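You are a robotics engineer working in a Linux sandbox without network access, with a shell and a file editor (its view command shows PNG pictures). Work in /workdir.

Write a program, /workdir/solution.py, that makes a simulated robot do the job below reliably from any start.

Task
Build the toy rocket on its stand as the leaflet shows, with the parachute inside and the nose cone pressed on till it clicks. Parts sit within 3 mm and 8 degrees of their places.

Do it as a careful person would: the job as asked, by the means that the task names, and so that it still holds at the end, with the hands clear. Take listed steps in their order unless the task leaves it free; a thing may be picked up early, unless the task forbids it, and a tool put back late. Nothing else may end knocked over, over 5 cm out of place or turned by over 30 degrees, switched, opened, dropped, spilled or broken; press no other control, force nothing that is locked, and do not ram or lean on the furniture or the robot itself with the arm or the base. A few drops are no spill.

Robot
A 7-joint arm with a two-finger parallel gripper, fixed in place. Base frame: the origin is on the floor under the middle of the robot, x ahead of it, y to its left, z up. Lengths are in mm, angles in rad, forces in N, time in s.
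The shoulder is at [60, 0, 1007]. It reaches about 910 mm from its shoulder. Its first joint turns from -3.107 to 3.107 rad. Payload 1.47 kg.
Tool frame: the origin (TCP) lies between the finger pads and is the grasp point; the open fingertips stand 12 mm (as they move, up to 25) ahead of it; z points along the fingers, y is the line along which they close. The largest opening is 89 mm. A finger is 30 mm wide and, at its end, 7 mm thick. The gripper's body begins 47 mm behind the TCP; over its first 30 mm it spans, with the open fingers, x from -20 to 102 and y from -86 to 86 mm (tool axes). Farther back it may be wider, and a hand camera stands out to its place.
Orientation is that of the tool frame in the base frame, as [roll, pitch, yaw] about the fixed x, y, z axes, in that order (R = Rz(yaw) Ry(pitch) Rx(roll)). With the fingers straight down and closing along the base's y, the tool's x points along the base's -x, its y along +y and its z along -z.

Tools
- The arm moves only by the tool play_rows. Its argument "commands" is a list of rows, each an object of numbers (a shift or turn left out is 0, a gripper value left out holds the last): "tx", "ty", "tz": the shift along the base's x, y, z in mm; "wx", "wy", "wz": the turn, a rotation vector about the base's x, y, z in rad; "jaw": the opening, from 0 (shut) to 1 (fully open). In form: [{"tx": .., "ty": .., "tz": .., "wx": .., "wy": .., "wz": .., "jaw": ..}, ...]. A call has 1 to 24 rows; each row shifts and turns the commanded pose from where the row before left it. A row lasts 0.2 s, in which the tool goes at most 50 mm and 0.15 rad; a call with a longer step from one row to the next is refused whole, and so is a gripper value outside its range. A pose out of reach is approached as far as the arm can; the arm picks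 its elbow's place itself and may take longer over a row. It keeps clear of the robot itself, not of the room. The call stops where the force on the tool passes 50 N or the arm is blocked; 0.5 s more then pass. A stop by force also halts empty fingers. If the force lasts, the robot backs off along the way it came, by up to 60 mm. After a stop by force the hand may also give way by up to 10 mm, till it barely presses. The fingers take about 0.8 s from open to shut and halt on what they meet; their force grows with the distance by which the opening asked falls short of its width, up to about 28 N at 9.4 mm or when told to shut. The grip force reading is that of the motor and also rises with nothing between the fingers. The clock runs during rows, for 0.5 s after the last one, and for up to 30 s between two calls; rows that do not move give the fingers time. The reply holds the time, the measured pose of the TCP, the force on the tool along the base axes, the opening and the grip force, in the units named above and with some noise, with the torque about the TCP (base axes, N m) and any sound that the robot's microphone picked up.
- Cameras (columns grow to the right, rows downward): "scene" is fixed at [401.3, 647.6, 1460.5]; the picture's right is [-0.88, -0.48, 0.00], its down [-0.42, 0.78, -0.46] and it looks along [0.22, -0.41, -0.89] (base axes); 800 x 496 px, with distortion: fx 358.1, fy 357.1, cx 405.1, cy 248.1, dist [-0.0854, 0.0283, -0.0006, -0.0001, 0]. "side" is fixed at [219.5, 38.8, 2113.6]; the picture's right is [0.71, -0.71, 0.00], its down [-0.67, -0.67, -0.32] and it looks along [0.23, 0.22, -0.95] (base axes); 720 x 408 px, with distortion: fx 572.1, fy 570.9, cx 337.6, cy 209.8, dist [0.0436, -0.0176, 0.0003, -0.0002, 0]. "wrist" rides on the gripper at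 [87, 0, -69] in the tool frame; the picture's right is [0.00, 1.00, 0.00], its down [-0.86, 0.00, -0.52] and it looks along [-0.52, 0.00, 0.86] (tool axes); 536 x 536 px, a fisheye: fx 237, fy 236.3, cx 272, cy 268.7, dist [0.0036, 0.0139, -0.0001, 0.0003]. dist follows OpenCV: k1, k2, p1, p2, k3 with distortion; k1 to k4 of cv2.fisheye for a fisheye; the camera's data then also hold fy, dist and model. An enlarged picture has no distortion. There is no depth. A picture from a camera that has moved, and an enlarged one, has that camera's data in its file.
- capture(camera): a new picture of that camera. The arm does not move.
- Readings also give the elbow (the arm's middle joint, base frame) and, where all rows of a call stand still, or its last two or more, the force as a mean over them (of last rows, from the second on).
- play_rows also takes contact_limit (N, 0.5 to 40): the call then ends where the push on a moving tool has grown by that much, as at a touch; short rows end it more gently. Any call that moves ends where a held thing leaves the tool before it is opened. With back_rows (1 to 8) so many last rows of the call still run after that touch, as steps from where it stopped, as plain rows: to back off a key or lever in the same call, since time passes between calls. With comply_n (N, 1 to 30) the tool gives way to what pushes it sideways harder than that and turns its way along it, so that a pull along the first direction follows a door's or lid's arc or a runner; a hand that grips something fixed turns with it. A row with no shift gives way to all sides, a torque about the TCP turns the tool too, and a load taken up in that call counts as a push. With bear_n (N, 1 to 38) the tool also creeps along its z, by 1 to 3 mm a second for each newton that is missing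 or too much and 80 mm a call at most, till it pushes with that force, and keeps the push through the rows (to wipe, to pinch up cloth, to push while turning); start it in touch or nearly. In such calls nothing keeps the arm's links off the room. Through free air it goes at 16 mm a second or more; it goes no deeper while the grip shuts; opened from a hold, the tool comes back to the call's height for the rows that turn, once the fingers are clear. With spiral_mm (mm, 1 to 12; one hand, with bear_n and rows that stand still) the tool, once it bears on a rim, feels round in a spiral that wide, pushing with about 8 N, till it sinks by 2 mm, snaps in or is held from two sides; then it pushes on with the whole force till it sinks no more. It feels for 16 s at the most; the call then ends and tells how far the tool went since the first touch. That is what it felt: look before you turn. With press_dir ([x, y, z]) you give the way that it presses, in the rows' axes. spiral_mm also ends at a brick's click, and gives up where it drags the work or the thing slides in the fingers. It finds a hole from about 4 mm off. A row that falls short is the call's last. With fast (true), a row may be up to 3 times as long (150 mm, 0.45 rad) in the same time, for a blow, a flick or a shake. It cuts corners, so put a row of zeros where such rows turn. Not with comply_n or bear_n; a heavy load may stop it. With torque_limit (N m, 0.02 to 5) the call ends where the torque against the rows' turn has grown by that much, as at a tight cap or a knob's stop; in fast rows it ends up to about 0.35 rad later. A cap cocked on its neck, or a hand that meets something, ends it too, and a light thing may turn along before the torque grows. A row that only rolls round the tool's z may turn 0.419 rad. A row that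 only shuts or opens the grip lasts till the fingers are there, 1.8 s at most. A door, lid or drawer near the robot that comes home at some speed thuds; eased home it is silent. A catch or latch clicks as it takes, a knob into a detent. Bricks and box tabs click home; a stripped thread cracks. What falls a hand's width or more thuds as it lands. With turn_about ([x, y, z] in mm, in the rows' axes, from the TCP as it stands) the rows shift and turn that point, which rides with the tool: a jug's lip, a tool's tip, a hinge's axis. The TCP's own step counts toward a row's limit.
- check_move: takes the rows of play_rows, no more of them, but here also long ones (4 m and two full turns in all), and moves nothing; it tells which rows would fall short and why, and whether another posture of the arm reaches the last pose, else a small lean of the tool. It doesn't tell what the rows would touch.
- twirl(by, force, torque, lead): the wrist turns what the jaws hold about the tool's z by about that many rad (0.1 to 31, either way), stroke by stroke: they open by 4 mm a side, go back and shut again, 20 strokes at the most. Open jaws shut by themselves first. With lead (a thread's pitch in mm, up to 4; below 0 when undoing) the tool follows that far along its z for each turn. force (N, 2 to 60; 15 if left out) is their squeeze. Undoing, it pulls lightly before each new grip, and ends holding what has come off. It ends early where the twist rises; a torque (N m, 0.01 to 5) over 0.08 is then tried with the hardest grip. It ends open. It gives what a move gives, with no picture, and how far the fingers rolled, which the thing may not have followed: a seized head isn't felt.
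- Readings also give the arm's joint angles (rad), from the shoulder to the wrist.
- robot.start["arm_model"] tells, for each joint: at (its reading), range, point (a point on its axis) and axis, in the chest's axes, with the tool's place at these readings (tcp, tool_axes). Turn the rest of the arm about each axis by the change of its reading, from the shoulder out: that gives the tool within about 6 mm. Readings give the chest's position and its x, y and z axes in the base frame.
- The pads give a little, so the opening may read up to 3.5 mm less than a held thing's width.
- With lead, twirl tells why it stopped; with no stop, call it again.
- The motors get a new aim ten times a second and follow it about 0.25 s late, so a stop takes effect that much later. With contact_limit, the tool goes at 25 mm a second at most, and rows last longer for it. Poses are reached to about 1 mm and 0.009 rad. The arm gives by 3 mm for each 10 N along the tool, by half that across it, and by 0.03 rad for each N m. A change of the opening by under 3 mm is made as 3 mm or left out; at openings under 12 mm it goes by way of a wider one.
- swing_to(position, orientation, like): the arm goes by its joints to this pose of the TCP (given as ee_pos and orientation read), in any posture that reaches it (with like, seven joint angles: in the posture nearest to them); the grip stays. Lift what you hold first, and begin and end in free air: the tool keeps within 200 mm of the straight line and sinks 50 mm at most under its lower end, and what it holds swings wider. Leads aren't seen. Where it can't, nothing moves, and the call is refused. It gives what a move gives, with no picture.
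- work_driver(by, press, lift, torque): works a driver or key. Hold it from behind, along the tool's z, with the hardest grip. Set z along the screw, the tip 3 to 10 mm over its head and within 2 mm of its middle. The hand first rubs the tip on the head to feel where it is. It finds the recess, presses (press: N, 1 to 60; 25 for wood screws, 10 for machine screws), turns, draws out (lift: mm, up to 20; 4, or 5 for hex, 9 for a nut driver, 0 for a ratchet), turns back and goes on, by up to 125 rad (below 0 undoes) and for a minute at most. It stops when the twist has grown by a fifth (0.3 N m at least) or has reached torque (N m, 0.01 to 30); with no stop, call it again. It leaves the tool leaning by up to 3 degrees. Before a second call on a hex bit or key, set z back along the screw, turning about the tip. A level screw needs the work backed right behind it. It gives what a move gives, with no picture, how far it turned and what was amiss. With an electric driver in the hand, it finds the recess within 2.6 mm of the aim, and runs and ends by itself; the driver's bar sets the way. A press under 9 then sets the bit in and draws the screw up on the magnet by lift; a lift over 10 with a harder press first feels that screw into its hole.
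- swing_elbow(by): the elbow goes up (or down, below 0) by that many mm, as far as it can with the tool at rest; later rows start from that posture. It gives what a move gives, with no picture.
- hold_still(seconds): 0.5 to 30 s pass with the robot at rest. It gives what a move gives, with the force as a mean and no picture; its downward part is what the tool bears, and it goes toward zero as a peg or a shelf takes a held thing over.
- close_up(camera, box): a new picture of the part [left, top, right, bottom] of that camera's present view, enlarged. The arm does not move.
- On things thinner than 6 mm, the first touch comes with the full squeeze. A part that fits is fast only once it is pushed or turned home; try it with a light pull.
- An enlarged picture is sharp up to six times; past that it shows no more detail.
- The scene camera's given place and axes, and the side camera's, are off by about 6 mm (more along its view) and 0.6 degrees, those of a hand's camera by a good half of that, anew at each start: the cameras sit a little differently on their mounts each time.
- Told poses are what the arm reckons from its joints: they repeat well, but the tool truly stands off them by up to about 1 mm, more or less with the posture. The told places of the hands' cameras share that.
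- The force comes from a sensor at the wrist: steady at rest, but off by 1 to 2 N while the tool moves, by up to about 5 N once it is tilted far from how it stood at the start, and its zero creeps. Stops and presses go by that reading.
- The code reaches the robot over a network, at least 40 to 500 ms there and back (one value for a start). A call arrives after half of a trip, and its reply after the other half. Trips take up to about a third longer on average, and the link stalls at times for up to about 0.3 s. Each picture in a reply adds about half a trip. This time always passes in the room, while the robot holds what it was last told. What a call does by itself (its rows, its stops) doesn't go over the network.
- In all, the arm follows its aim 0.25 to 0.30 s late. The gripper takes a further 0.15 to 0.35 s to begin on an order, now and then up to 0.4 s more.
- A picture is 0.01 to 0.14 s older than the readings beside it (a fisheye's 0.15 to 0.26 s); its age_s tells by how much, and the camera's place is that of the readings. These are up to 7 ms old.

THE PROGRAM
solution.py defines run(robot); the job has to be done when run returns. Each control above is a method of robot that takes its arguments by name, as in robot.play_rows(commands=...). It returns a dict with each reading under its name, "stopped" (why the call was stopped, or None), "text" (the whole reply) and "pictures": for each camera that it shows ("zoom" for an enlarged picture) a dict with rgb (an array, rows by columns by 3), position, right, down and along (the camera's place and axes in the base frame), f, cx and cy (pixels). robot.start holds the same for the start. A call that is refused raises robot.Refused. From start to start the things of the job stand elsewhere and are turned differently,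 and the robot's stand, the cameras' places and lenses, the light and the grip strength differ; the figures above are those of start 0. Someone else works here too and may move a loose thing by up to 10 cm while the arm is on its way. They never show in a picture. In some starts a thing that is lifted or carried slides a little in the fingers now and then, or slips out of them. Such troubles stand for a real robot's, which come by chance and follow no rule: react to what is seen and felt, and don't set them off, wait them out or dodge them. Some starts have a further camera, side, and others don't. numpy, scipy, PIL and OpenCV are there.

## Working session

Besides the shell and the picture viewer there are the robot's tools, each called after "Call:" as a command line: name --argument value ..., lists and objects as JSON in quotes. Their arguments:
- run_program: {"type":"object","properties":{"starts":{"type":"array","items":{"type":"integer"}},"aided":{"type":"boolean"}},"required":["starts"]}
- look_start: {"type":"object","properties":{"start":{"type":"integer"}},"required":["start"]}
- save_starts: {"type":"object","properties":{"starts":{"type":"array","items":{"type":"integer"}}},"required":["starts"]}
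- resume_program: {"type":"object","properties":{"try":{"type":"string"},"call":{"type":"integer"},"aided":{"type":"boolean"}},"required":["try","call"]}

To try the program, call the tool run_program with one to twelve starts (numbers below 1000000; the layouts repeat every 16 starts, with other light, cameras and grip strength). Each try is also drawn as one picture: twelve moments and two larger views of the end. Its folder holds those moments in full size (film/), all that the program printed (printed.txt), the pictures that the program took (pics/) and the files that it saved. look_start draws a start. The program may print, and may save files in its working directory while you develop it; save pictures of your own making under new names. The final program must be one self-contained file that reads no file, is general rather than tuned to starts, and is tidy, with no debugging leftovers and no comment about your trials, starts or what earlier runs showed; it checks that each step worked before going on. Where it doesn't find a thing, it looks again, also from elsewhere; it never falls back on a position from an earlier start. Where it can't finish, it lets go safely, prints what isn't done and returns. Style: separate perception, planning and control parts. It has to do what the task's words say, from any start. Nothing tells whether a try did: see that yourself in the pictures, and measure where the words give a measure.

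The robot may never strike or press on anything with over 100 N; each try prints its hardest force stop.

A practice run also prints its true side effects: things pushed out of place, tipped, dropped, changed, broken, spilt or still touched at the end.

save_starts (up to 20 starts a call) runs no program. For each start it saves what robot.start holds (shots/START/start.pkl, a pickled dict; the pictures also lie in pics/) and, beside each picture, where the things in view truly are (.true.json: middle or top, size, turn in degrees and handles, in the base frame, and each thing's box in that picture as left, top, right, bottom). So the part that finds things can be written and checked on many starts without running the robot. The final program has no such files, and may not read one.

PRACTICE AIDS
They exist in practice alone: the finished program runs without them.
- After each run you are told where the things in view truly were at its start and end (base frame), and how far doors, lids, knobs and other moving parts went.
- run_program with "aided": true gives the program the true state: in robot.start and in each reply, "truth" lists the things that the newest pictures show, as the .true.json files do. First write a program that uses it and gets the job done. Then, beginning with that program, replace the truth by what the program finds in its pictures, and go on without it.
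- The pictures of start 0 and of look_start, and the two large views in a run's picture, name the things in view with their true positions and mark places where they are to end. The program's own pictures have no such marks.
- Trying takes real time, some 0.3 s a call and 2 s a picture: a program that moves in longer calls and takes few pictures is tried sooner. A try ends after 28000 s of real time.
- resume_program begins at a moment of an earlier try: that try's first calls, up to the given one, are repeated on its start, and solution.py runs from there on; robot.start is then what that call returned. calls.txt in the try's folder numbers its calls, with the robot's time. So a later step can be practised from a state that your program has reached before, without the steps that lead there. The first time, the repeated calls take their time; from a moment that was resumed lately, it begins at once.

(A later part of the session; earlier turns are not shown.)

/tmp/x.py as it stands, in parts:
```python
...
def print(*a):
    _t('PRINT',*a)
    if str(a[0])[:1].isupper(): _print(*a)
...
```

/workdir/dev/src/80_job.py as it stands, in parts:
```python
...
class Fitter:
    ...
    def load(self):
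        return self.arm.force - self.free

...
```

```bash
cd /workdir; cat dev/src/70_arm.py; grep -n -v '^>>' runs/044_start7/trace.txt | grep -v 'no free way' | tail -n 32 | cut -c1-260
```

```text
# ======================================================================================
# Control: the arm, the jaws and the cameras
# ======================================================================================

OUT_OF_REACH = 'out of reach'


class Trouble(Exception):
    """A step did not work out."""


def jaw(opening):
    return float(min(1, opening / FULL_OPENING))


def eased(length):
    """How much of a way is done after each row, if it takes `length` rows at full speed and begins and ends gently."""
    if length < 0.3:
        return np.ones(math.ceil(length))
    speeds = [0.3, 0.7] + [1.0] * max(0, math.ceil(length - 2)) + [0.7, 0.3]
    return np.cumsum(speeds) / sum(speeds)


def blend(start, goal, speed):
    """Poses, one a row, from one stance to another."""
    a, b = pose_of(start), pose_of(goal)
    swing = abs(goal[5] - start[5] + azimuth(b.p) - azimuth(a.p)) + 1.3 * np.linalg.norm((goal - start)[3:5])
    length = max(np.linalg.norm(b.p - a.p) / speed, swing / 0.125)
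    return [pose_of(start + share * (goal - start)) for share in eased(length)]


class Arm:
    """Moves the tool, and keeps the last readings."""

    def __init__(self, robot):
        self.robot = robot
        self.reading = robot.start
        self.aim = self.pose
        self.heard = ''

    @property
    def pose(self):
        return Pose(Rotation.from_euler('xyz', self.reading['orientation']).as_matrix(), self.reading['ee_pos'])

    @property
    def joints(self):
        return np.array(self.reading['joint angles'], float)

    @property
    def stance(self):
        q = self.joints
        return stance_of(self.aim, q[0] + q[2] - q[6] - azimuth(self.aim.p) if abs(q[6]) > 2 else 0.0)

    @property
    def width(self):
        return float(self.reading['width'])

    @property
    def force(self):
        return np.array(self.reading.get('mean force', self.reading['ft_force']), float)

    @property
    def clicked(self):
        return 'snap' in self.heard or 'click' in self.heard

    def call(self, control, **arguments):
        try:
            self.reading = getattr(self.robot, control)(**arguments)
        except self.robot.Refused as refusal:
            raise Trouble(f'{control} was refused: {refusal}') from None
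        self.heard += self.reading['text'].lower()
        return self.reading['stopped']

    def play(self, poses, opening=None, rest=1, **options):
        """Runs through the poses, one a row. Returns why it was stopped, or None."""
        rows, last = [], self.aim
        for pose in poses:
            step = np.r_[pose.p - last.p, turn_vector(pose.R @ last.R.T)]
            count = max(1, math.ceil(np.linalg.norm(step[:3]) / 49), math.ceil(np.linalg.norm(step[3:]) / 0.148))
            rows += [dict(zip(('tx', 'ty', 'tz', 'wx', 'wy', 'wz'), (step / count).tolist())) for _ in range(count)]
            last = pose
        if opening is not None:
            rows[0]['jaw'] = jaw(opening)
        rows += [{'tx': 0.0}] * rest
        size = math.ceil(len(rows) / math.ceil(len(rows) / 24))
        for k in range(0, len(rows), size):
            stopped = self.call('play_rows', commands=rows[k:k + size], **options)
            if not stopped and OUT_OF_REACH in self.reading['text']:
                stopped = OUT_OF_REACH
            if stopped:
                self.aim = self.pose
                return stopped
        self.aim = last
        return None

    def slide(self, goal, speed, **options):
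        """A short straight move at `speed` mm a row."""
        count = max(1, math.ceil(np.linalg.norm(goal.p - self.aim.p) / speed),
                    math.ceil(np.linalg.norm(turn_vector(goal.R @ self.aim.R.T)) / 0.08))
        return self.play([self.aim.between(goal, (k + 1) / count) for k in range(count)], **options)

    def settle(self, goal, point, tolerance):
        """Nudges the tool till a point of the tool frame stands right over its place at `goal`.

        The joints move in steps that are worth most of a millimetre, so this takes a few tries.
        """
        for attempt in range(4):
            error = goal(point) - self.pose(point)
            if math.hypot(error[0], error[1]) < tolerance * (1 + 0.25 * attempt) and abs(error[2]) < 1.2:
                return
            wobble = UP * 0.5 * (-1) ** attempt
            self.play([self.aim.shifted(0.7 * error * [1, 1, 0.6] + wobble)], rest=2)

    def set_jaws(self, opening):
        self.call('play_rows', commands=[{'jaw': jaw(opening)}])

    def wait(self, seconds=0.5):
        self.call('hold_still', seconds=seconds)

    def swing(self, pose, joints):
        """Goes to a pose by the joints, into the posture given."""
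        stopped = self.call('swing_to', position=pose.p.tolist(), like=joints.tolist(),
                            orientation=Rotation.from_matrix(pose.R).as_euler('xyz').tolist())
        self.aim = self.pose if stopped else pose
        return stopped


class Eyes:
    """Takes pictures and gives them their best known pose in the base frame."""

    def __init__(self, robot, arm):
        self.robot, self.arm = robot, arm
        self.lens = robot.start['pictures']['wrist']
        self.mount = CAMERA_MOUNT
        self.calibrated = False
        self.offsets = []

    def _posed(self, data):
        """The hand camera's picture, and the tool's pose when it was taken."""
        tool = Picture(data).pose @ CAMERA_MOUNT.inv()
        self.offsets = self.offsets[-11:] + [self.arm.pose.p - tool.p]
        tool = tool.shifted(np.median(self.offsets, axis=0))
        return Picture(data, tool @ self.mount), tool

    def whole(self):
        return self._posed(self.robot.capture(camera='wrist')['pictures']['wrist'])[0]

    def calibrate(self):
        """Measures how the camera sits on the hand, by the open fingers, unless that is done."""
        if self.calibrated:
            return
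        finger = np.array([[15, 52, 10], [-15, 44, 10], [-15, 44, -22], [8, 58, -24]])
        pictures = [self.close(self.arm.pose(finger * [1, side, 1]), 12)[0] for side in (-1, 1)]
        mount, share = fit_mount(pictures, self.arm.width)
        if share > 0.6:
            self.mount, self.calibrated = mount, share > 0.8

    def close(self, points, margin):
        """An enlarged picture of these points (base frame) and of `margin` mm around them."""
        view = Picture(self.lens, self.arm.pose @ self.mount)
        pixels = view.project(points)
        pixels = pixels[view.shows(pixels)]
        if not len(pixels):
            raise Trouble('the hand camera does not show the place')
        pad = margin * view.scale(np.mean(points, axis=0))
        middle = (pixels.min(0) + pixels.max(0)) / 2
        half = max((pixels.max(0) - pixels.min(0)).max() / 2 + pad, 45)
        box = np.clip(np.r_[middle - half, middle + half], 0, view.rgb.shape[0] - 1)
        return self._posed(self.robot.close_up(camera='wrist', box=box.round().tolist())['pictures']['zoom'])
219:#123 t197 play_rows 1 [0.0, 0.0, 0.0]  [0.6418918918918919] -> [274.5, 302.8, 890.2] F [0.4, -0.8, 0.1] w 56.9 q [0.9, -0.4, 0.0, 2.8, 0.0, 0.5, -0.0] | 
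220:#124 t202 play_rows 14 [19.0, 52.5, -94.3]   -> [293.8, 354.4, 796.1] F [0.2, -2.0, -0.4] w 56.9 q [0.6, 0.8, 0.7, 2.7, 0.7, -1.5, -0.3] | 
221:  fit o037 fin share 0.85 at [365.1, 377.4, 744.3] yaw 128.0 axis [-0.788, -0.616, -0.004] moved [-0.1, 0.6, 0.3]
222:#126 t203 play_rows 1 [-0.0, 0.3, -0.4]   -> [293.4, 355.4, 795.1] F [-0.3, -2.0, -0.5] w 56.9 q [0.6, 0.8, 0.7, 2.7, 0.7, -1.5, -0.3] | 
223:#127 t206 play_rows 11 [34.6, 25.3, -25.2] {'contact_limit': 6}  -> [329.1, 379.8, 770.5] F [-0.3, -2.4, -0.5] w 56.9 q [0.6, 0.9, 0.6, 2.6, 0.6, -1.4, -0.4] | 
224:#128 t207 play_rows 3 [-0.3, 0.6, 0.4]   -> [328.9, 380.9, 770.6] F [-0.1, -2.1, -0.6] w 56.9 q [0.6, 0.9, 0.6, 2.6, 0.6, -1.4, -0.4] | 
225:#129 t208 hold_stil 0 [0.0, 0.0, 0.0] {'seconds': 0.5}  -> [328.9, 380.9, 770.7] F [-0.1, -2.2, -0.6] w 56.9 q [0.6, 0.9, 0.6, 2.6, 0.6, -1.4, -0.4] | 
226:#130 t209 play_rows 3 [0.0, 0.0, -0.8]   -> [328.9, 380.9, 770.7] F [-0.1, -2.2, -0.6] w 56.9 q [0.6, 0.9, 0.6, 2.6, 0.6, -1.4, -0.4] | 
227:PRINT   touch [328.9 380.9 770.7] [-0. -0.  0.]
228:#131 t211 play_rows 3 [0.0, 0.0, -0.8]   -> [328.7, 380.6, 769.6] F [-0.1, -2.3, -0.6] w 56.9 q [0.6, 0.9, 0.6, 2.6, 0.6, -1.4, -0.4] | 
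229:PRINT   touch [328.7 380.6 769.6] [-0.  -0.   0.1]
230:#132 t212 play_rows 3 [0.0, 0.0, -0.8]   -> [328.9, 380.7, 768.1] F [-0.1, -2.3, -0.3] w 56.9 q [0.6, 0.9, 0.6, 2.6, 0.6, -1.4, -0.4] | 
231:PRINT   touch [328.9 380.7 768.1] [ 0.  -0.1  0.3]
232:#133 t213 play_rows 3 [0.0, 0.0, -0.8]   -> [328.9, 380.7, 768.2] F [-0.1, -2.3, -0.2] w 56.9 q [0.6, 0.9, 0.6, 2.6, 0.6, -1.4, -0.4] | 
233:PRINT   touch [328.9 380.7 768.2] [ 0.  -0.1  0.4]
234:#134 t215 play_rows 3 [0.0, 0.0, -0.8]   -> [328.7, 380.7, 767.1] F [0.0, -2.3, -0.3] w 56.9 q [0.6, 0.9, 0.6, 2.6, 0.6, -1.4, -0.4] | 
235:PRINT   touch [328.7 380.7 767.1] [ 0.1 -0.1  0.3]
236:#135 t216 play_rows 3 [0.0, 0.0, -0.8]   -> [328.8, 380.8, 766.1] F [-0.1, -2.1, -0.4] w 56.9 q [0.6, 0.9, 0.6, 2.6, 0.6, -1.4, -0.4] | 
237:PRINT   touch [328.8 380.8 766.1] [0.  0.1 0.2]
238:#136 t217 play_rows 3 [0.0, 0.0, -0.8]   -> [328.7, 380.8, 765.7] F [-0.1, -2.6, 1.3] w 56.9 q [0.6, 0.9, 0.6, 2.6, 0.6, -1.4, -0.4] | 
239:PRINT   touch [328.7 380.8 765.7] [ 0.  -0.4  1.9]
240:#137 t219 play_rows 1 [0.0, 0.0, 0.0]  [0.0] -> [328.2, 380.7, 766.3] F [-0.8, -1.6, 1.9] w 47.5 q [0.6, 0.9, 0.6, 2.6, 0.6, -1.4, -0.4] | 
241:#138 t221 play_rows 6 [-0.9, 1.2, 29.9]   -> [327.9, 381.5, 794.9] F [0.0, -2.4, -0.5] w 47.5 q [0.6, 0.8, 0.6, 2.6, 0.6, -1.4, -0.4] | 
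245:#139 t224 play_rows 7 [-38.2, -54.6, 100.0]   -> [289.4, 326.6, 895.3] F [-0.1, -2.4, -0.7] w 47.5 q [0.4, 0.2, 1.0, 2.9, 0.9, -1.1, -0.3] | 
246:#140 t229 play_rows 22 [2.5, -1.8, 0.0]   -> [291.4, 324.9, 895.7] F [-2.3, 0.3, 1.0] w 47.5 q [0.7, 0.9, 0.4, 1.2, 2.9, -1.6, -2.9] | 
247:#141 t230 play_rows 8 [51.5, 72.5, -98.3]   -> [299.9, 337.5, 877.0] F [-2.0, 0.6, 0.8] w 47.5 q [0.9, 1.0, 0.2, 1.1, 3.0, -1.7, -3.1] | out of reach, approached as far as the arm can: row 2 (row 2: joint 5, 6, 7 at its end (1 is at the shoulder); short by
248:#142 t232 hold_stil 0 [0.0, 0.0, 0.0] {'seconds': 1.0}  -> [299.8, 337.3, 877.1] F [-2.0, 0.6, 0.9] w 47.5 q [0.9, 1.0, 0.2, 1.1, 3.0, -1.7, -3.1] | 
249:PRINT Trying again: a move was stopped: out of reach
409:#143 t267 play_rows 24 [0.0, 0.0, -110.3] {'contact_limit': 3}  -> [300.0, 337.3, 767.6] F [-2.2, 0.6, 1.7] w 47.5 q [0.7, 1.2, 0.6, 1.1, 2.6, -1.5, -2.8] | stopped in row 24: the force on the tool changed by as much as was asked; the commanded pose now li
410:#144 t269 play_rows 1 [0.0, 0.0, 0.0]  [0.6475225225225225] -> [300.0, 337.3, 767.6] F [-2.3, 0.6, 1.3] w 57.6 q [0.7, 1.2, 0.6, 1.1, 2.6, -1.5, -2.8] | 
411:#145 t270 play_rows 5 [13.7, 19.4, 38.2]   -> [313.1, 356.8, 806.7] F [-2.2, 0.9, 1.0] w 57.6 q [0.9, 1.2, 0.2, 0.9, 3.0, -1.7, -3.1] | 
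413:PRINT Not fitted: fin, fin, fin, fin, body tube, parachute, nose cone
```

```bash
cd /workdir; ls runs/044_start7 | head -30; sed -n 242,244p runs/044_start7/trace.txt | cut -c1-300; sed -n 247p runs/044_start7/trace.txt; sed -n 136,143p runs/044_start7/calls.txt | cut -c1-300; cat dev/x_dbg.py; cat dev/x_drop.py; cat dev/build.sh
```

```text
calls.txt
film
film.png
o001.jpg
o001.pkl
o002.jpg
o002.pkl
o003.jpg
o003.pkl
o004.jpg
o004.pkl
o005.jpg
o005.pkl
o006.jpg
o006.pkl
o007.jpg
o007.pkl
o008.jpg
o008.pkl
o009.jpg
o009.pkl
o010.jpg
o010.pkl
o011.jpg
o011.pkl
o012.jpg
o012.pkl
o013.jpg
o013.pkl
o014.jpg
>> park
>> put_down
>> travel
#141 t230 play_rows 8 [51.5, 72.5, -98.3]   -> [299.9, 337.5, 877.0] F [-2.0, 0.6, 0.8] w 47.5 q [0.9, 1.0, 0.2, 1.1, 3.0, -1.7, -3.1] | out of reach, approached as far as the arm can: row 2 (row 2: joint 5, 6, 7 at its end (1 is at the shoulder); short by 9.0 mm and 0.0 rad)
136 217.2 s play_rows
137 219.2 s play_rows
138 221.1 s play_rows
139 223.9 s play_rows
140 229.0 s play_rows
141 230.1 s play_rows
142 231.8 s hold_still
143 267.4 s play_rows


# ---- development wrappers
import pickle as _pk, time as _time, traceback as _tb
_LOG=open('trace.txt','w'); _N=[0]; _DEPTH=[0]; _CALLS=[0]
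def _t(*a): _LOG.write(' '.join(str(x) for x in a)+'\n'); _LOG.flush()
_print=print
def print(*a):
    _t('PRINT',*a)
    if str(a[0])[:1].isupper(): _print(*a)
def _r(v,n=1): return np.round(np.asarray(v,float),n).tolist()
def _overlay(tag,sightings,pose):
    s=sightings[0]; im=s.picture.rgb[:,:,::-1].copy()
    im=(255*(im/255.)**0.7).astype(np.uint8)
    _,px,_=s.edges(pose)
    for u in px: cv2.circle(im,(int(u[0]*8),int(u[1]*8)),6,(0,255,0),-1,cv2.LINE_AA,3)
    cv2.putText(im,tag,(5,18),0,0.55,(0,255,255),2)
    _N[0]+=1; cv2.imwrite(f'o{_N[0]:03d}.jpg',im); return f'o{_N[0]:03d}'
_fr=fit_resting
def fit_resting(part,pose,picture,screens,reach,rough):
    t=_time.time(); p,sh=_fr(part,pose,picture,screens,reach,rough)
    n=_overlay(f'{part.name} {sh:.2f}',[Sighting(part.shape,picture,screens)],p) if reach>2 else ''
    if n: _pk.dump(dict(kind='rest',part=part.name,pose=(pose.R,pose.p),out=(p.R,p.p),data=picture.data,cam=(picture.pose.R,picture.pose.p),screens=list(screens),reach=reach,rough=rough),open(n+'.pkl','wb'))
    _t('  fit',n,part.name,'share %.2f'%sh,'at',_r(p.p),'yaw %.1f'%math.degrees(p.yaw),'axis',_r(p.axis,3),'moved',_r(p.p-pose.p))
    return p,sh
_fh=fit_held
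def fit_held(part,offset,picture,width,down):
    p,sh=_fh(part,offset,picture,width,down)
    n=_overlay(f'held {part.name} {sh:.2f}',[Sighting(part.shape,picture,[hand_shape(width).faces])],p)
    d=p@offset.inv()
    _pk.dump(dict(kind='held',part=part.name,pose=(offset.R,offset.p),out=(p.R,p.p),data=picture.data,cam=(picture.pose.R,picture.pose.p),width=width,down=down),open(n+'.pkl','wb'))
    _t('  held',n,part.name,'share %.2f'%sh,'slid',_r(d.p,2),'turn',_r(turn_vector(d.R),3))
    return p,sh
_call=Arm.call
def _call2(self,control,**k):
    try: st=_call(self,control,**k)
    except Trouble as e: _t('REFUSED',e); raise
    r=self.reading; _CALLS[0]+=1
    o={a:b for a,b in k.items() if a not in('commands','like','position','orientation')}
    rows=k.get('commands',[]); tot=[sum(x.get(a,0) for x in rows) for a in ('tx','ty','tz')]
    extra=[l for l in r['text'].split('\n') if ':' not in l or l.split(':')[0] not in ('t','ee_pos','orientation','ft_force','ft_torque','width','finger_force','joint angles','elbow','chest position','chest axes','mean force',"joints allow a turn about the tool's z of")]
    _t(f"#{_CALLS[0]} t{r['t']:.0f}",control[:9],len(rows),_r(tot),o or '',[x['jaw'] for x in rows if 'jaw' in x][:1] or '','->',_r(r['ee_pos']),'F',_r(self.force),'w',r['width'],'q',_r(r['joint angles'],1),'|',' '.join(extra)[:260])
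    return st
Arm.call=_call2
for _n in ('whole','close'):
    def _w(f):
        def g(self,*a,**k):
            r=f(self,*a,**k); _CALLS[0]+=1; return r
        return g
    setattr(Eyes,_n,_w(getattr(Eyes,_n)))
_fht=fit_height
def fit_height(part,seat,depth,picture,screens):
    h,sh=_fht(part,seat,depth,picture,screens)
    n=_overlay(f'height {part.name} {h:.1f} {sh:.2f}',[Sighting(part.shape,picture,screens)],seat.shifted(UP*h))
    _pk.dump(dict(kind='height',part=part.name,pose=(seat.R,seat.p),out=(seat.R,seat.p+UP*h),data=picture.data,cam=(picture.pose.R,picture.pose.p),screens=list(screens),depth=depth),open(n+'.pkl','wb'))
    _t('  height',n,part.name,'%.1f share %.2f'%(h,sh)); return h,sh
_ov=Scout.overview
def _ov2(self):
    v=_ov(self); _N[0]+=1; n=f'o{_N[0]:03d}'; cv2.imwrite(n+'.jpg',v.picture.rgb[:,:,::-1])
    _pk.dump(dict(kind='view',data=v.picture.data,cam=(v.picture.pose.R,v.picture.pose.p),open=v.open,things=[(t.part.name,t.pose.R,t.pose.p) for t in self.bench.things()],table=self.bench.table and self.bench.table.corners),open(n+'.pkl','wb'))
    _t('  view',n,*['%s %.2f/%.1f'%(t.part.name[:5],*Evidence(t.part,[v],self.bench.things(t)).score(t.pose)) for t in self.bench.things(self.bench.leaflet) if t.base is None and math.hypot(*(t.centre-v.picture.pose.p)[:2])<330]); return v
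Scout.overview=_ov2
_se=Evidence.search
def _se2(self,table):
    r=_se(self,table); _t('  search',self.part.name,*['%.2f%s%s'%(s,'U' if p.axis[2]>.9 else 'L',_r(p(self.part.centre)[:2],0)) for s,p in r[:3]]); return r
Evidence.search=_se2
_sw=Arm.swing
def _sw2(self,pose,joints):
    r=_sw(self,pose,joints)
    if np.abs(self.joints-joints).max()>0.15: _t('  swing wanted',_r(joints),'got',_r(self.joints))
    return r
Arm.swing=_sw2
for _c in (Builder,Fitter,Scout,Mover):
  for _n,_f in list(vars(_c).items()):
    if _n in ('advance','place_stand','secure','fetch','pick','insert','push_home','put_down','inspect','locate','survey','travel','park','study','nudge'):
        def _w(f,n):
            def g(self,*a,**k):
                _t('>>',n,*[(x[0] if isinstance(x,list) and x else x).part.name for x in a if isinstance(x[0] if isinstance(x,list) and x else x,Thing)])
                return f(self,*a,**k)
            return g
        setattr(_c,_n,_w(_f,_n))

_ff=fit_fallen
def fit_fallen(part,pose,sightings,solids):
    t=_time.time(); p,sh=_ff(part,pose,sightings,solids)
    n=_overlay(f'fallen {part.name} {sh:.2f}',sightings[:1],p); _overlay('',sightings[1:],p)
    _pk.dump(dict(kind='fallen',part=part.name,pose=(pose.R,pose.p),out=(p.R,p.p),datas=[s.picture.data for s in sightings],cams=[(s.picture.pose.R,s.picture.pose.p) for s in sightings],screens=[s.screens for s in sightings],solids=[(s.spans,s.turned,s.pose.R,s.pose.p) for s in solids]),open(n+'.pkl','wb'))
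    _t('  fallen',n,part.name,'share %.2f'%sh,'centre',_r(p(part.centre)),'up',_r(p.R[2],2),'%.0fs'%(_time.time()-t)); return p,sh
_pick=Fitter.pick
def _pick2(self,thing,grip):
    _t('  grip',thing.part.name[:4],'E%.0f'%grip.width if grip.by_edges else 'S','%.0f/%.0f'%(math.degrees(lean_of(thing.pose@grip.open)),math.degrees(lean_of(grip.shut))),'r%.0f'%radius(thing.centre))
    return _pick(self,thing,grip)
Fitter.pick=_pick2

_rb=Builder.build
def _rb2(self):
    try: return _rb(self)
    except Trouble: raise
    except Exception: _print(_tb.format_exc()); raise
Builder.build=_rb2

# ---- practice only: lets parts go in mid-air, to have fallen parts to recover
_DROPS={'fin':1,'tail section':1,'body tube':1,'parachute':1,'nose cone':1}; _STOP_AFTER=''; _done={}
_ins=Fitter.insert
def _ins2(self,base,place):
    b,arm=self.bench,self.arm; t=b.held
    if _done.get(id(t),0)<_DROPS.get(t.part.name,0):
        _done[id(t)]=_done.get(id(t),0)+1
        rng=np.random.default_rng(int(abs(arm.pose.p).sum()*10))
        arm.slide(raised(arm.aim,75+(110 if t.part in (NOSE,PARACHUTE) else 0)*rng.integers(2)),20)
        way=(base.pose.p-arm.aim.p)*[1,1,0]; share=rng.uniform(0,0.9)**1.5
        if t.part in (NOSE,PARACHUTE) and arm.aim.p[2]<TABLE+200: share=min(share,max(0,1-170/np.linalg.norm(way)))
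        arm.play(blend(arm.stance,arm.stance+np.r_[way*share+UP*15,0,0,0],35),rest=0)
        arm.play([arm.aim.shifted(unit(way)*12*k) for k in range(1,5)],opening=b.grip.width+25); arm.wait(0.5)
        b.held,t.pose=None,arm.pose@b.offset; b.lose(t); raise Trouble(f'the {t.part.name} was DROPPED')
    return _ins(self,base,place)
Fitter.insert=_ins2
_cp=Builder.complete
def _cp2(self,things,base):
    if _STOP_AFTER=='fin' and things[0].part not in (TAIL,FIN): return
    return _cp(self,things,base)
Builder.complete=_cp2
#!/bin/bash
# usage: build.sh [extra file appended after the sources]; x_none.py gives the clean program
cd /workdir/dev
if [ "$1" = x_none.py ]; then cat src/*.py | grep -v '#TRACE$' > /workdir/solution.py; else cat src/*.py $1 > /workdir/solution.py; fi
python3 -m py_compile /workdir/solution.py
```

```bash
cd /workdir; sed -n 306,484p dev/src/80_job.py
```

```text
        if seen:
            change = np.linalg.norm(offset(part.skin) - bench.offset(part.skin), axis=1).max()
            bench.offset = offset
            if change > 5:
                raise Trouble(f'the {part.name} has slid in the fingers')
        return picture, tool, seen

    def check_grip(self):
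        held = self.arm.pose @ self.bench.offset
        self.fit_grip(held(self.bench.held.part.skin) - UP * 25)

    def sight(self, base, place):
        """Measures the held part and its base in one picture. Returns the tool's pose that seats the part."""
        bench, part = self.bench, self.bench.held.part
        picture, tool, seen = self.fit_grip(base.pose(base.part.skin[base.part.skin[:, 2] > base.part.height - 45]))
        if not seen:
            raise Trouble(f'the {part.name} sits askew in the fingers')
        pose, share = fit_resting(base.part, base.levelled, picture, self.screens(tool, base), 5, False)
        if share < 0.5:
            base.root.slack = 8
            raise Trouble(f'the {base.part.name} is not where it was')
        bench.note(base, pose)
        seat = base.pose @ place
        if not part.period:
            seat = spun(seat, (seat.inv() @ tool @ bench.offset).yaw)
        return seat @ bench.offset.inv()

    def height_over_seat(self, thing):
        """How far above its seat a fitted part stands, or None if it is not seen there."""
        seat, depth = thing.base.pose @ thing.place, FITTINGS[thing.part].depth
        skin = seat(thing.part.skin)
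        picture, tool = self.eyes.close(np.vstack([skin, skin + UP * (thing.pose.p[2] - seat.p[2])]), 8)
        screens = self.screens(tool, thing)
        height, share = fit_height(thing.part, seat, depth, picture, screens)
        if thing.part is PARACHUTE:     # an empty tube shows much the same edges, but not the colour
            share *= Sighting(PARACHUTE.shape, picture, screens).cover(raised(seat, height), PARACHUTE.colour) > 0
        if share < 0.45:
            return None
        thing.pose = raised(seat, height if height > 4 else 0)
        return height


# ======================================================================================
# The job: handling
# ======================================================================================

GIVE = 0.15         # mm by which the arm yields to a newton across the tool


class Fitter:
    """Picks parts up, and fits them by feel."""

    def __init__(self, scout):
        self.scout, self.mover = scout, scout.mover
        self.arm, self.planner, self.bench = scout.arm, scout.planner, scout.bench
        self.free = np.zeros(3)     # the force that is read while nothing is touched

    @property
    def load(self):
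        return self.arm.force - self.free

    def touch(self, depth):
        """Feels its way down by up to `depth` mm. Tells whether the hand, or its load, has come to bear."""
        self.arm.wait()
        self.free = self.arm.force
        for _ in range(round(depth / 0.8)):
            self.mover.slide(raised(self.arm.aim, -0.8), 1, rest=2)
            print('  touch', self.arm.pose.p.round(1), self.load.round(1))  #TRACE
            if self.load[2] > 1.0:
                return True
        return False

    def nudge(self, thing, tool, shift):
        """Pushes a thing along with the shut fingers. For a flat one they go just clear of what it lies on."""
        arm, mover = self.arm, self.mover
        mover.travel(backed(tool, 70), 0)
        mover.slide(raised(tool, 2), 5, contact_limit=5)
        if mover.hand().height(tool) + TABLE - thing.floor < 4 and self.touch(6):
            tool = raised(arm.aim, 0.5 * self.load[2] + 0.7)
        mover.slide(tool, 2, rest=0)
        thing.pose = thing.pose.shifted(shift)
        self.bench.lose(thing)
        mover.slide(tool.shifted(shift), 4, contact_limit=6)
        mover.slide(backed(arm.aim, 70).shifted(-5 * unit(shift)), 12)

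    def pick(self, thing, grip):
        arm, planner, bench = self.arm, self.planner, self.bench
        thing.misses.append(grip)
        aside = planner.sidestep(thing, bench.things())
        self.mover.travel(planner.approach(thing, grip), grip.opening)
        if not self.scout.measure(thing, 5):
            raise Trouble(f'the {thing.part.name} is not where it was')
        tool = raised(thing.pose @ grip.open, 1.5 * grip.by_edges)
        self.mover.slide(planner.approach(thing, grip), 10, rest=0)
        self.mover.slide(tool, 5, contact_limit=6)
        arm.settle(tool, np.zeros(3), 0.5)
        if grip.by_edges:
            self.touch(8)
        slip = (grip.open.p - thing.pose.inv()(arm.pose.p)) @ grip.open.R * [1, 0, 1]
        arm.set_jaws(0)
        if not grip.width - 4 < arm.width < grip.width + 2.5 or arm.width < 1.4:
            arm.set_jaws(grip.opening)
            raise Trouble(f'the fingers did not close on the {thing.part.name}')
        bench.held, bench.grip, bench.offset = thing, grip, grip.shut.inv().shifted(slip)
        thing.base, thing.misses = None, []
        for pose in planner.lift(thing, arm.aim, aside):
            self.mover.slide(pose, 6)

    def thread_fin(self, seated, foot):
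        """Feels the held fin into its slot.

        The slot's neck and lips have no lead-in, so the fin is drawn across the neck and eased inward.
        A fin that binds is in once it has gone on some way from where it first bore.
        """
        axes, way, touch, bore = (seated @ self.bench.offset).R, 0, 1.0, 5.0
        for _ in range(48):
            error, force = (self.arm.pose(foot) - seated(foot)) @ axes, self.load @ axes
            inside = FITTINGS[FIN].depth - error[2]
            print('  inside', round(inside, 1), error.round(2)[:2], force.round(1))  #TRACE
            bore = bore if force[2] < 1.8 else min(bore, inside)
            if inside > bore + 5 or force[2] < 1.8 and inside > touch + 3.5:
                return
            if force[2] < 1.8:
                step = [GIVE * force[0], GIVE * force[1] * (inside > touch + 0.5), min(-1.3, inside)]
            elif abs(force[0]) > 0.45 * force[2]:
                step = [1.5 * GIVE * force[0], 0, 0]
            else:
                if way * error[1] > 1.6 or way * force[1] < -3.5:
                    way = -way
                way, touch = way or -math.copysign(1, error[1]), inside
                step = [GIVE * force[0] - 0.2, 0.55 * way, 0.7 * (force[2] > 4.5)]
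            self.mover.slide(self.arm.aim.shifted(axes @ step), 1.5, rest=2)
        if inside < bore + 3:
            raise Trouble('the fin did not go into its slot')

    def lower(self, point, floor, most, seat=True, click=False):
        """Takes a point of the tool frame down to the height `floor`, giving way sideways where it is guided.

        With `seat`, it goes on till it bears firmly there; with `click`, till it has clicked too. It never
        pushes much harder than `most`. Returns how far above the floor it has ended.
        """
        arm, last = self.arm, math.inf
        if arm.pose(point)[2] - floor > 3 and self.load[2] < 2:
            arm.slide(raised(arm.aim, floor + 0.5 - arm.pose(point)[2]), 3, contact_limit=6, rest=2)
            self.mover.check()
        for _ in range(45):
            left, force = arm.pose(point)[2] - floor, self.load
            print('  press', round(left, 2), force.round(1))  #TRACE
            firm = arm.clicked if click else left < 2.5 and force[2] > 5 and last - left < 0.4
            if firm or force[2] > most or left < (-4 if seat else 1.5):
                break
            last = left
            self.mover.slide(arm.aim.shifted(GIVE * force * [1, 1, 0] - UP * (2 + click)), 1.5, rest=2)
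        if force[2] > 2:
            self.mover.slide(raised(arm.aim, 0.45 * (force[2] - 1)), 2, rest=0)
        return left

    def let_go(self, pose):
        """Opens the fingers and draws them back; the thing stays at `pose`."""
        thing = self.bench.held
        self.arm.set_jaws(self.bench.grip.width + RELEASE_SPARE)
        self.bench.held, thing.pose = None, pose
        self.mover.slide(backed(self.arm.aim, 45), 12)

    def release(self):
        """The last resort: lowers what is held till it rests on something, and lets go of it there."""
        arm = self.arm
        arm.slide(raised(arm.aim, -self.mover.hand().height(arm.aim)), 5, contact_limit=3)
        self.let_go(arm.pose @ self.bench.offset)

    def insert(self, base, place):
        """Fits the held part on its base and lets go. Tells whether it was felt to reach its seat."""
        arm, bench, thing = self.arm, self.bench, self.bench.held
        fitting = FITTINGS[thing.part]
        thing.misses.append(bench.grip)
        hover = self.planner.hover(base.pose @ place @ bench.offset.inv(), place, base)
        self.mover.travel(raised(hover, 25))
        self.scout.check_grip()
        try:
```

```bash
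cd /workdir/dev; sed -n 1,200p fuzz.py | cut -c1-200; sed -n 268,302p src/60_plan.py; cat ed.py; sed -n 205,218p ../runs/044_start7/trace.txt | cut -c1-220
```

```text
"""the job's logic under random faults; perception and touch are faked at a low level. fuzz.py FROM TO"""
import sys,random,collections,signal
sys.path.insert(0,'/workdir/dev')
from dry import *
def trial(seed):
    rnd=random.Random(seed); lay=0 if seed%3==0 else rnd.randrange(16); P=rnd.choice([0.15,0.25,0.35]); bad=lambda k=1:rnd.random()<P*k
    robot=Fake(lay); B=Builder(robot); b=B.bench; W=WORLDS[lay]; sc=B.scout
    first=rnd.choice([0,0,0,1,2,3,4])       # faults begin at this step
    def on(): return all(t.home for ts,_ in B.steps[:first] for t in ts)
    oops=lambda k=1:on() and bad(k)
    def survey():
        b.table=TableTop.__new__(TableTop); b.table.corners=W['table']; fins=iter(b.fins); miss=[]
        for name,R,p in W['things']:
            t=next(fins) if name=='fin' else [t for t in vars(b).values() if isinstance(t,Thing) and t.part.name==name][0]
            t.pose,t.slack=Pose(R,p),(10 if name=='leaflet' else 8)
            if name=='fin': t.base=b.holder
        for t in (b.holder,b.stand,b.nose,b.parachute,b.tail,b.tube):
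            if oops(0.7):
                t.pose=None; miss.append(t)
                if t is b.holder:
                    for f in b.fins: f.pose=f.base=None
        mid=azimuth(np.r_[W['table'].mean(0),0]); sc.stations=[sc.station(mid+k) for k in(.45,0,-.45)]
        st=sc.stations[2]; B.arm.swing(st,robot.K.posture(st)); return miss+[b.tube]
    sc.survey=survey
    class Pic:
        pose=property(lambda s:B.arm.pose)
        def seen_in(s,t): return s
    class View: picture=Pic()
    sc.overview=View; sc.eyes.close=lambda pts,m:(np.asarray(pts)+0,(Pic(),B.arm.pose))[1]
    class Ev:
        def __init__(s,part,views,others): s.part=part; s.others=others; distractions(part,others)
        def score(s,pose): Thing(s.part,pose).solids; return (0.0 if oops(0.2) else 0.8),1.0
        def search(s,table):
            if bad(1.5): return []
            sites=B.planner.sites(np.r_[B.arm.pose.p[:2],TABLE],s.others,table,160)
            rest=rnd.choice(s.part.rests) if bad(2) or s.part is FIN else s.part.rests[0]
            return [(0.8,Pose.upright(*p[:2],TABLE,rnd.uniform(0,6))@rest) for p in sites[:1]]
    class Sight:
        def __init__(s,*a): pass
        def cover(s,*a): return 0 if oops(0.5) else 1
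    S.Evidence,S.Sighting=Ev,Sight
    share=lambda k=1:0.1 if oops(k) else 0.95
    S.fit_resting=lambda part,pose,*a:(pose,share(0.6))
    S.fit_fallen=lambda part,pose,*a:(pose,share())
    S.fit_held=lambda part,off,*a:(off.shifted([0,0,6]) if oops(0.15) else off,share(0.5))
    S.fit_height=lambda part,seat,depth,*a:(rnd.uniform(0,depth) if oops(0.6) else 0,share(0.6))
    def fins(ways,pic,screens,count):
        old=[f.pose for f in b.fins if f.base is b.holder]; sl=[ways[0]@p for p in FIN_PLACES]
        if old: sl=[s for s in sl if any(np.linalg.norm(s.p-o.p)<12 for o in old)] or sl[:len(old)]
        return ways[0],sl[:count-(count>0 and oops(0.4))]
    S.fit_fins=fins
    play=robot.play_rows
    def play2(commands,**k):
        if b.held and oops(0.2): robot.w=0.0
        if len(commands)>2 and oops(0.06):
            res=play(commands[:len(commands)//2],**k); res['stopped']='force'; return res
        res=play(commands,**k)
        if any(r.get('jaw')==0 for r in commands) and oops(0.5): robot.w=res['width']=0.0
        return res
    robot.play_rows=play2
    def thread(*a):
        if oops(): raise Trouble('no slot')
    B.fitter.thread_fin=thread
    B.fitter.touch=lambda d:B.mover.slide(raised(B.arm.aim,-min(4,d-4)),4)
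    def lower(point,floor,*a,**k):
        left=rnd.uniform(0,30) if oops() else 0
        B.mover.slide(raised(B.arm.aim,floor+left-B.arm.pose(point)[2]),6); return left
    B.fitter.lower=lower
    pick=B.fitter.pick
    def pick2(t,g): robot.thick=g.width; return pick(t,g)
    B.fitter.pick=pick2
    log=[]; S.print=lambda *a:log.append(' '.join(map(str,a[1:])))
    def late(*a): raise TimeoutError
    signal.signal(signal.SIGALRM,late); signal.alarm(45); out=[]
    for stage in (B.build,B.withdraw):
        try: stage(); out.append('ok')
        except Trouble as e: out.append(f'trouble[{e}; {collections.Counter(log[-8:]).most_common(1)}]')
        except TimeoutError: out.append('time'); break
        except Exception: out.append('BUG '+' / '.join(x.strip() for x in traceback.format_exc().splitlines() if not set(x.strip())<=set('^~'))[-520:].replace('File "/workdir/solution.py", ',''))
    signal.alarm(0); print(seed,lay,P,first,len(log),*out,flush=True)
for seed in range(int(sys.argv[1]),int(sys.argv[2])): trial(seed)
            tool = thing.pose @ grip.open
            cost += 3 * lean_of(tool) ** 2 + 0.1 * abs(stance_of(tool)[5]) + 2 * sum(map(grip.resembles, thing.misses))
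            options.append((cost, grip))
        for cost, grip in sorted(options, key=first):
            tool = thing.pose @ grip.open
            if cost >= bound:
                break
            hand = hands[grip.opening] = hands.get(grip.opening) or Hand(grip.opening)
            if itself.gap(tool(hand.rest)) < 5:
                continue
            cost += self.strain([tool, self.approach(thing, grip), *self.lift(thing, tool, aside)], hand, obstacles)
            if cost < best[0]:
                if grip.style not in placings:
                    placings[grip.style] = (plan_placing(grip) or [math.inf])[0]
                if cost + placings[grip.style] < best[0]:
                    best, bound = (cost + placings[grip.style], grip), cost + min(placings[grip.style], 1.0)
        return best[1]

    @staticmethod
    def approach(thing, grip):
        """The tool's pose just before the fingers come level with the thing."""
        nearest = grip.open.inv()(thing.part.skin)[:, 2].min()
        return backed(thing.pose @ grip.open, fingertip(grip.width) - nearest + (20 if grip.by_edges else 10))

    @staticmethod
    def sidestep(thing, things):
        """The level shift, mostly none, that takes a fallen thing out from under the rocket's fins."""
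        skin = thing.pose(thing.part.skin)
        obstacles = Obstacles([other for other in things if other.root.part is STAND and other is not thing])

        def merit(shift):
            path = [shift / 2 + 6 * UP] + [shift + height * UP for height in range(6, 50, 6)]
            return min(obstacles.gap(skin + step, 0) for step in path) - 0.04 * np.linalg.norm(shift)
        return max([0 * UP] + [length * heading(k * math.pi / 6) for length in (25, 50) for k in range(12)], key=merit)

def rep(f,a,b):
    s=open('/workdir/dev/src/'+f).read(); assert s.count(a)==1,(f,s.count(a),a); open('/workdir/dev/src/'+f,'w').write(s.replace(a,b))
def between(f,a,b,new):
    """replace from the start of a up to (not including) b"""
    s=open('/workdir/dev/src/'+f).read(); assert s.count(a)==1,(f,s.count(a),a); i=s.index(a); j=s.index(b,i+1) if b else len(s)
    open('/workdir/dev/src/'+f,'w').write(s[:i]+new+s[j:])
  view o033 fin h 0.96/0.9 stand 0.87/0.8
  fit o034 fin holder share 1.00 at [697.7, -30.1, 739.9] yaw -43.6 axis [0.0, -0.0, 1.0] moved [-0.2, -0.0, -0.1]
  fit  fin share 0.79 at [629.1, -8.8, 751.9] yaw -43.6 axis [0.001, -0.001, 1.0] moved [-0.3, 0.5, -0.0]
  fit  fin share 0.96 at [673.2, 37.6, 751.9] yaw -43.5 axis [0.0, -0.001, 1.0] moved [-0.3, 0.6, -0.0]
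  fit  fin share 0.92 at [690.2, -66.8, 751.9] yaw -43.8 axis [0.001, -0.001, 1.0] moved [-0.1, 0.5, 0.0]
  fit  fin share 0.49 at [727.2, -25.1, 751.9] yaw -38.8 axis [0.0, -0.0, 1.0] moved [-7.2, -4.3, -0.0]
>> inspect fin
>> travel
#120 t190 swing_to 0 [0.0, 0.0, 0.0]   -> [275.4, 303.1, 890.1] F [0.5, -0.8, 0.2] w 88.9 q [0.9, -0.4, 0.0, 2.8, 0.0, 0.5, -0.0] | 
  view o035 fin 0.88/1.0 parac 0.67/1.0 body  0.65/1.0
  fit o036 fin share 0.95 at [365.2, 376.8, 744.8] yaw 127.8 axis [-0.79, -0.614, -0.004] moved [0.5, 0.1, 0.8]
  grip fin E48 58/32 r466
>> pick fin
>> travel
```

```bash
cd /workdir/dev; cat t_plan.py | cut -c1-200; python3 - <<'E'
import pickle,glob
s=pickle.load(open(sorted(glob.glob('/workdir/shots/7/start.pkl'))[0],'rb'))
print(s['arm_model']['range'])
E
```

```text
from t_find import *
import time
K=Kinematics(pickle.load(open('/workdir/shots/0/start.pkl','rb'))); PL=Planner(K)
def world(s):
    V=views_of(s); T=truth(s); table=TableTop(V)
    W={}; W[LEAFLET]=Thing(LEAFLET,find_leaflet(V,table)[0],10); things=[W[LEAFLET]]
    for part in (HOLDER,STAND,NOSE,PARACHUTE,TAIL,TUBE):
        th=Thing(part,Evidence(part,V,things).search(table)[0][1],1.0); things.append(th); W[part]=th
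        tr=[x for x in T if x['name']==NAMES[part]]
        if part is HOLDER:
            F=[x for x in T if x['name']=='rocket fin']; y=np.radians(F[0]['yaw'])
            th.pose=Pose.upright(*np.mean([x['centre'][:2] for x in F],0),740,y)@Pose(None,(-2,0,0))
            W[FIN]=[Thing(FIN,th.pose@p,1.0) for p in FIN_PLACES]; things+=W[FIN]
        if part in (STAND,TAIL): th.pose=spun(th.pose,np.radians(tr[0]['yaw']))
    return W,things,table
if __name__=='__main__':
  for s in map(int,sys.argv[1:]):
    W,things,table=world(s); o=[]
    if radius(W[STAND].pose.p)>660: W[STAND].pose=Pose.upright(250,560,740,0.14)
    free=list(FITTINGS[FIN].places)
    for th,base in [(W[TAIL],W[STAND])]+[(f,W[TAIL]) for f in sorted(W[FIN],key=lambda f:-radius(f.centre))]+[(W[TUBE],W[TAIL]),(W[PARACHUTE],W[TUBE]),(W[NOSE],W[TUBE])]:
        t=time.time(); places=free if th.part is FIN else FITTINGS[th.part].places
        rest=[x for x in things if x is not th]
        rate=lambda g:(PL.placing(th.part,g,base,places,rest) or [math.inf])[0]
        g=PL.picking(th,things,rate)
        if g is None: o.append(th.part.name[:4]+' FAIL'); continue
        a=th.pose@g.open; g=g.shut
        c,place,short=PL.placing(th.part,g,base,places,rest)
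        b=base.pose@place@g
        hand=Hand(FITTINGS[th.part].thickness,g.inv()(th.part.skin))
        r=PL.route(K.posture(raised(a,30)),stance_of(raised(a,30)),PL.hover(b,place,base),hand,Obstacles(rest))
        side=('T' if g.R[0,0]<0 else 't') if th.part is FIN else ''
        o.append(f"{th.part.name[:4]}{side} {np.degrees(lean_of(a)):.0f}/{np.degrees(lean_of(b)):.0f} tw{stance_of(a)[5]:.1f}/{stance_of(b)[5]:.1f} s{short:.0f} r{r and len(r)} {time.time()-t:.1f}s")
        th.pose=base.pose@place; th.base=base
        if th.part is FIN: free.remove(place)
    print(s,' | '.join(o))
[[-3.05433, 3.05433], [-2.02458, 2.05949], [-3.05433, 3.05433], [-0.05236, 3.15905], [-3.05433, 3.05433], [-1.65806, 3.10669], [-3.05433, 3.05433]]
```

```bash
cd /workdir/dev; cat dry.py | cut -c1-220
```

```text
"""kinematic dry run of the whole job: dry.py STARTS... (perception and touch are faked)"""
import sys,pickle,time,traceback
sys.path.insert(0,'/workdir')
import solution as S
from solution import *
WORLDS=pickle.load(open('/workdir/dev/worlds.pkl','rb'))
class Fake:
    class Refused(Exception): pass
    def __init__(s,n):
        s.start=pickle.load(open(f'/workdir/shots/{n%16}/start.pkl','rb')); s.K=Kinematics(s.start)
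        s.q=np.array(s.start['joint angles']); s.pose=s.K.forward(s.q)[0]; s.w=88.8; s.n=0; s.thick=0; s.log=[]
        s.pose=Pose(Rotation.from_euler('xyz',s.start['orientation']).as_matrix(),s.start['ee_pos'])
    def reply(s,text='snap'):
        s.n+=1
        return {'ee_pos':s.pose.p.tolist(),'orientation':Rotation.from_matrix(s.pose.R).as_euler('xyz').tolist(),'joint angles':s.q.tolist(),'width':s.w,'ft_force':[0,0,0],'text':text,'stopped':None}
    def play_rows(s,commands,**k):
        for r in commands:
            s.pose=Pose(turn([r.get(a,0) for a in('wx','wy','wz')])@s.pose.R,s.pose.p+[r.get(a,0) for a in('tx','ty','tz')])
            if 'jaw' in r: s.w=r['jaw']*88.8 or s.thick
            s.q,m=s.K.solve(s.pose,s.q)
            if m>4: s.log.append('REACH'); return s.reply('out of reach')
        return s.reply()
    def swing_to(s,position,orientation,like):
        s.pose=Pose(Rotation.from_euler('xyz',orientation).as_matrix(),position); s.q=np.array(like); return s.reply()
    def hold_still(s,seconds): return s.reply()
def setup(n,change=None):
    robot=Fake(n); B=Builder(robot); b=B.bench; W=WORLDS[n%16]
    def survey():
        b.table=TableTop.__new__(TableTop); b.table.corners=W['table']; fins=iter(b.fins)
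        for name,R,p in W['things']:
            t=next(fins) if name=='fin' else [t for t in vars(b).values() if isinstance(t,Thing) and t.part.name==name][0]
            t.pose,t.slack=Pose(R,p),(10 if name=='leaflet' else 8)
            if name=='fin': t.base=b.holder
        if change: change(B)
        mid=azimuth(np.r_[W['table'].mean(0),0]); B.scout.stations=[B.scout.station(mid+k) for k in(.45,0,-.45)]
        st=B.scout.stations[2]; B.arm.swing(st,robot.K.posture(st)); return [b.parachute,b.tube]
    B.scout.survey=survey
    def measure(t,*a,**k):
        for o in b.family(t): o.slack=1.0
        return True
    B.scout.measure=measure; B.scout.review=lambda:[]; B.scout.check_grip=lambda *a:None
    B.scout.sight=lambda base,place:(base.pose@place if b.held.part.period else spun(base.pose@place,((base.pose@place).inv()@B.arm.pose@b.offset).yaw))@b.offset.inv()
    def height(t):
        if t.part is PARACHUTE: t.pose=t.base.pose@t.place
        return t.pose.p[2]-(t.base.pose@t.place).p[2]
    B.scout.height_over_seat=height
    B.fitter.thread_fin=lambda *a:None
    B.fitter.touch=lambda d:B.mover.slide(raised(B.arm.aim,-min(4,d-4)),4)
    put=B.fitter.put_down
    def put2(pose):
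        robot.log.append(f"PUT{'U' if pose.axis[2]>.9 else 'L'}{radius(pose.p):.0f}"); t=b.held; put(pose)
        if t.part is FIN and 0.2<abs(pose.R[2,1])<0.9: t.pose=Pose.upright(*t.centre[:2],TABLE,2.0)@FIN.rests[1]; robot.log.append('topple')
    B.fitter.put_down=put2
    def lower(point,floor,*a,**k):
        B.mover.slide(raised(B.arm.aim,floor-B.arm.pose(point)[2]),6); return 0
    B.fitter.lower=lower
    pick=B.fitter.pick
    def pick2(t,g):
        robot.thick=g.width if hasattr(g,'width') else FITTINGS[t.part].thickness; a=t.pose@g.open
        robot.log.append(f"{t.part.name[:4]}{('E%.0f'%g.width if g.by_edges else 'b' if g.shut.R[0,0]<0 else 'T') if t.part is FIN else ''} {np.degrees(lean_of(a)):.0f}/{np.degrees(lean_of(g.shut)):.0f}"); return pick(t,
    B.fitter.pick=pick2
    def nudge2(t,tool,shift,f=B.fitter.nudge):
        robot.log.append(f"NUDGE{np.linalg.norm(shift):.0f}/{np.degrees(lean_of(tool)):.0f}"); robot.thick=0; after=t.pose.shifted(shift); f(t,tool,shift); t.pose=after
        if t.part is FIN and abs(after.R[2,1])<0.8: t.pose=Pose.upright(*t.centre[:2],TABLE,1.0)@FIN.rests[1]
        elif b.holder.part.distance(b.holder.pose.inv()(np.r_[t.centre[:2],TABLE+5]))>10 and np.linalg.norm((t.centre-b.stand.pose.p)[:2])>70: t.pose=raised(after,TABLE-t.floor)
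    B.fitter.nudge=nudge2
    push=B.fitter.push_home
    def push2(t,m): robot.log.append('push'); return push(t,m)
    B.fitter.push_home=push2
    S.print=lambda *a:robot.log.append('{'+' '.join(map(str,a))+'}') if str(a[0])[0].isupper() else None
    return robot,B
def go(n,change=None):
    robot,B=setup(n,change); t=time.time()
    try: B.build()
    except Trouble as e: robot.log.append('FAIL')
    except Exception: robot.log.append(traceback.format_exc())
    log=[x for k,x in enumerate(robot.log) if k==0 or x!=robot.log[k-1] or x[0]!='{']
    print(n,' '.join(log),f'| {robot.n} calls {time.time()-t:.0f}s',flush=True); return B
if __name__=='__main__':
    for n in map(int,sys.argv[1:]): go(n)
```

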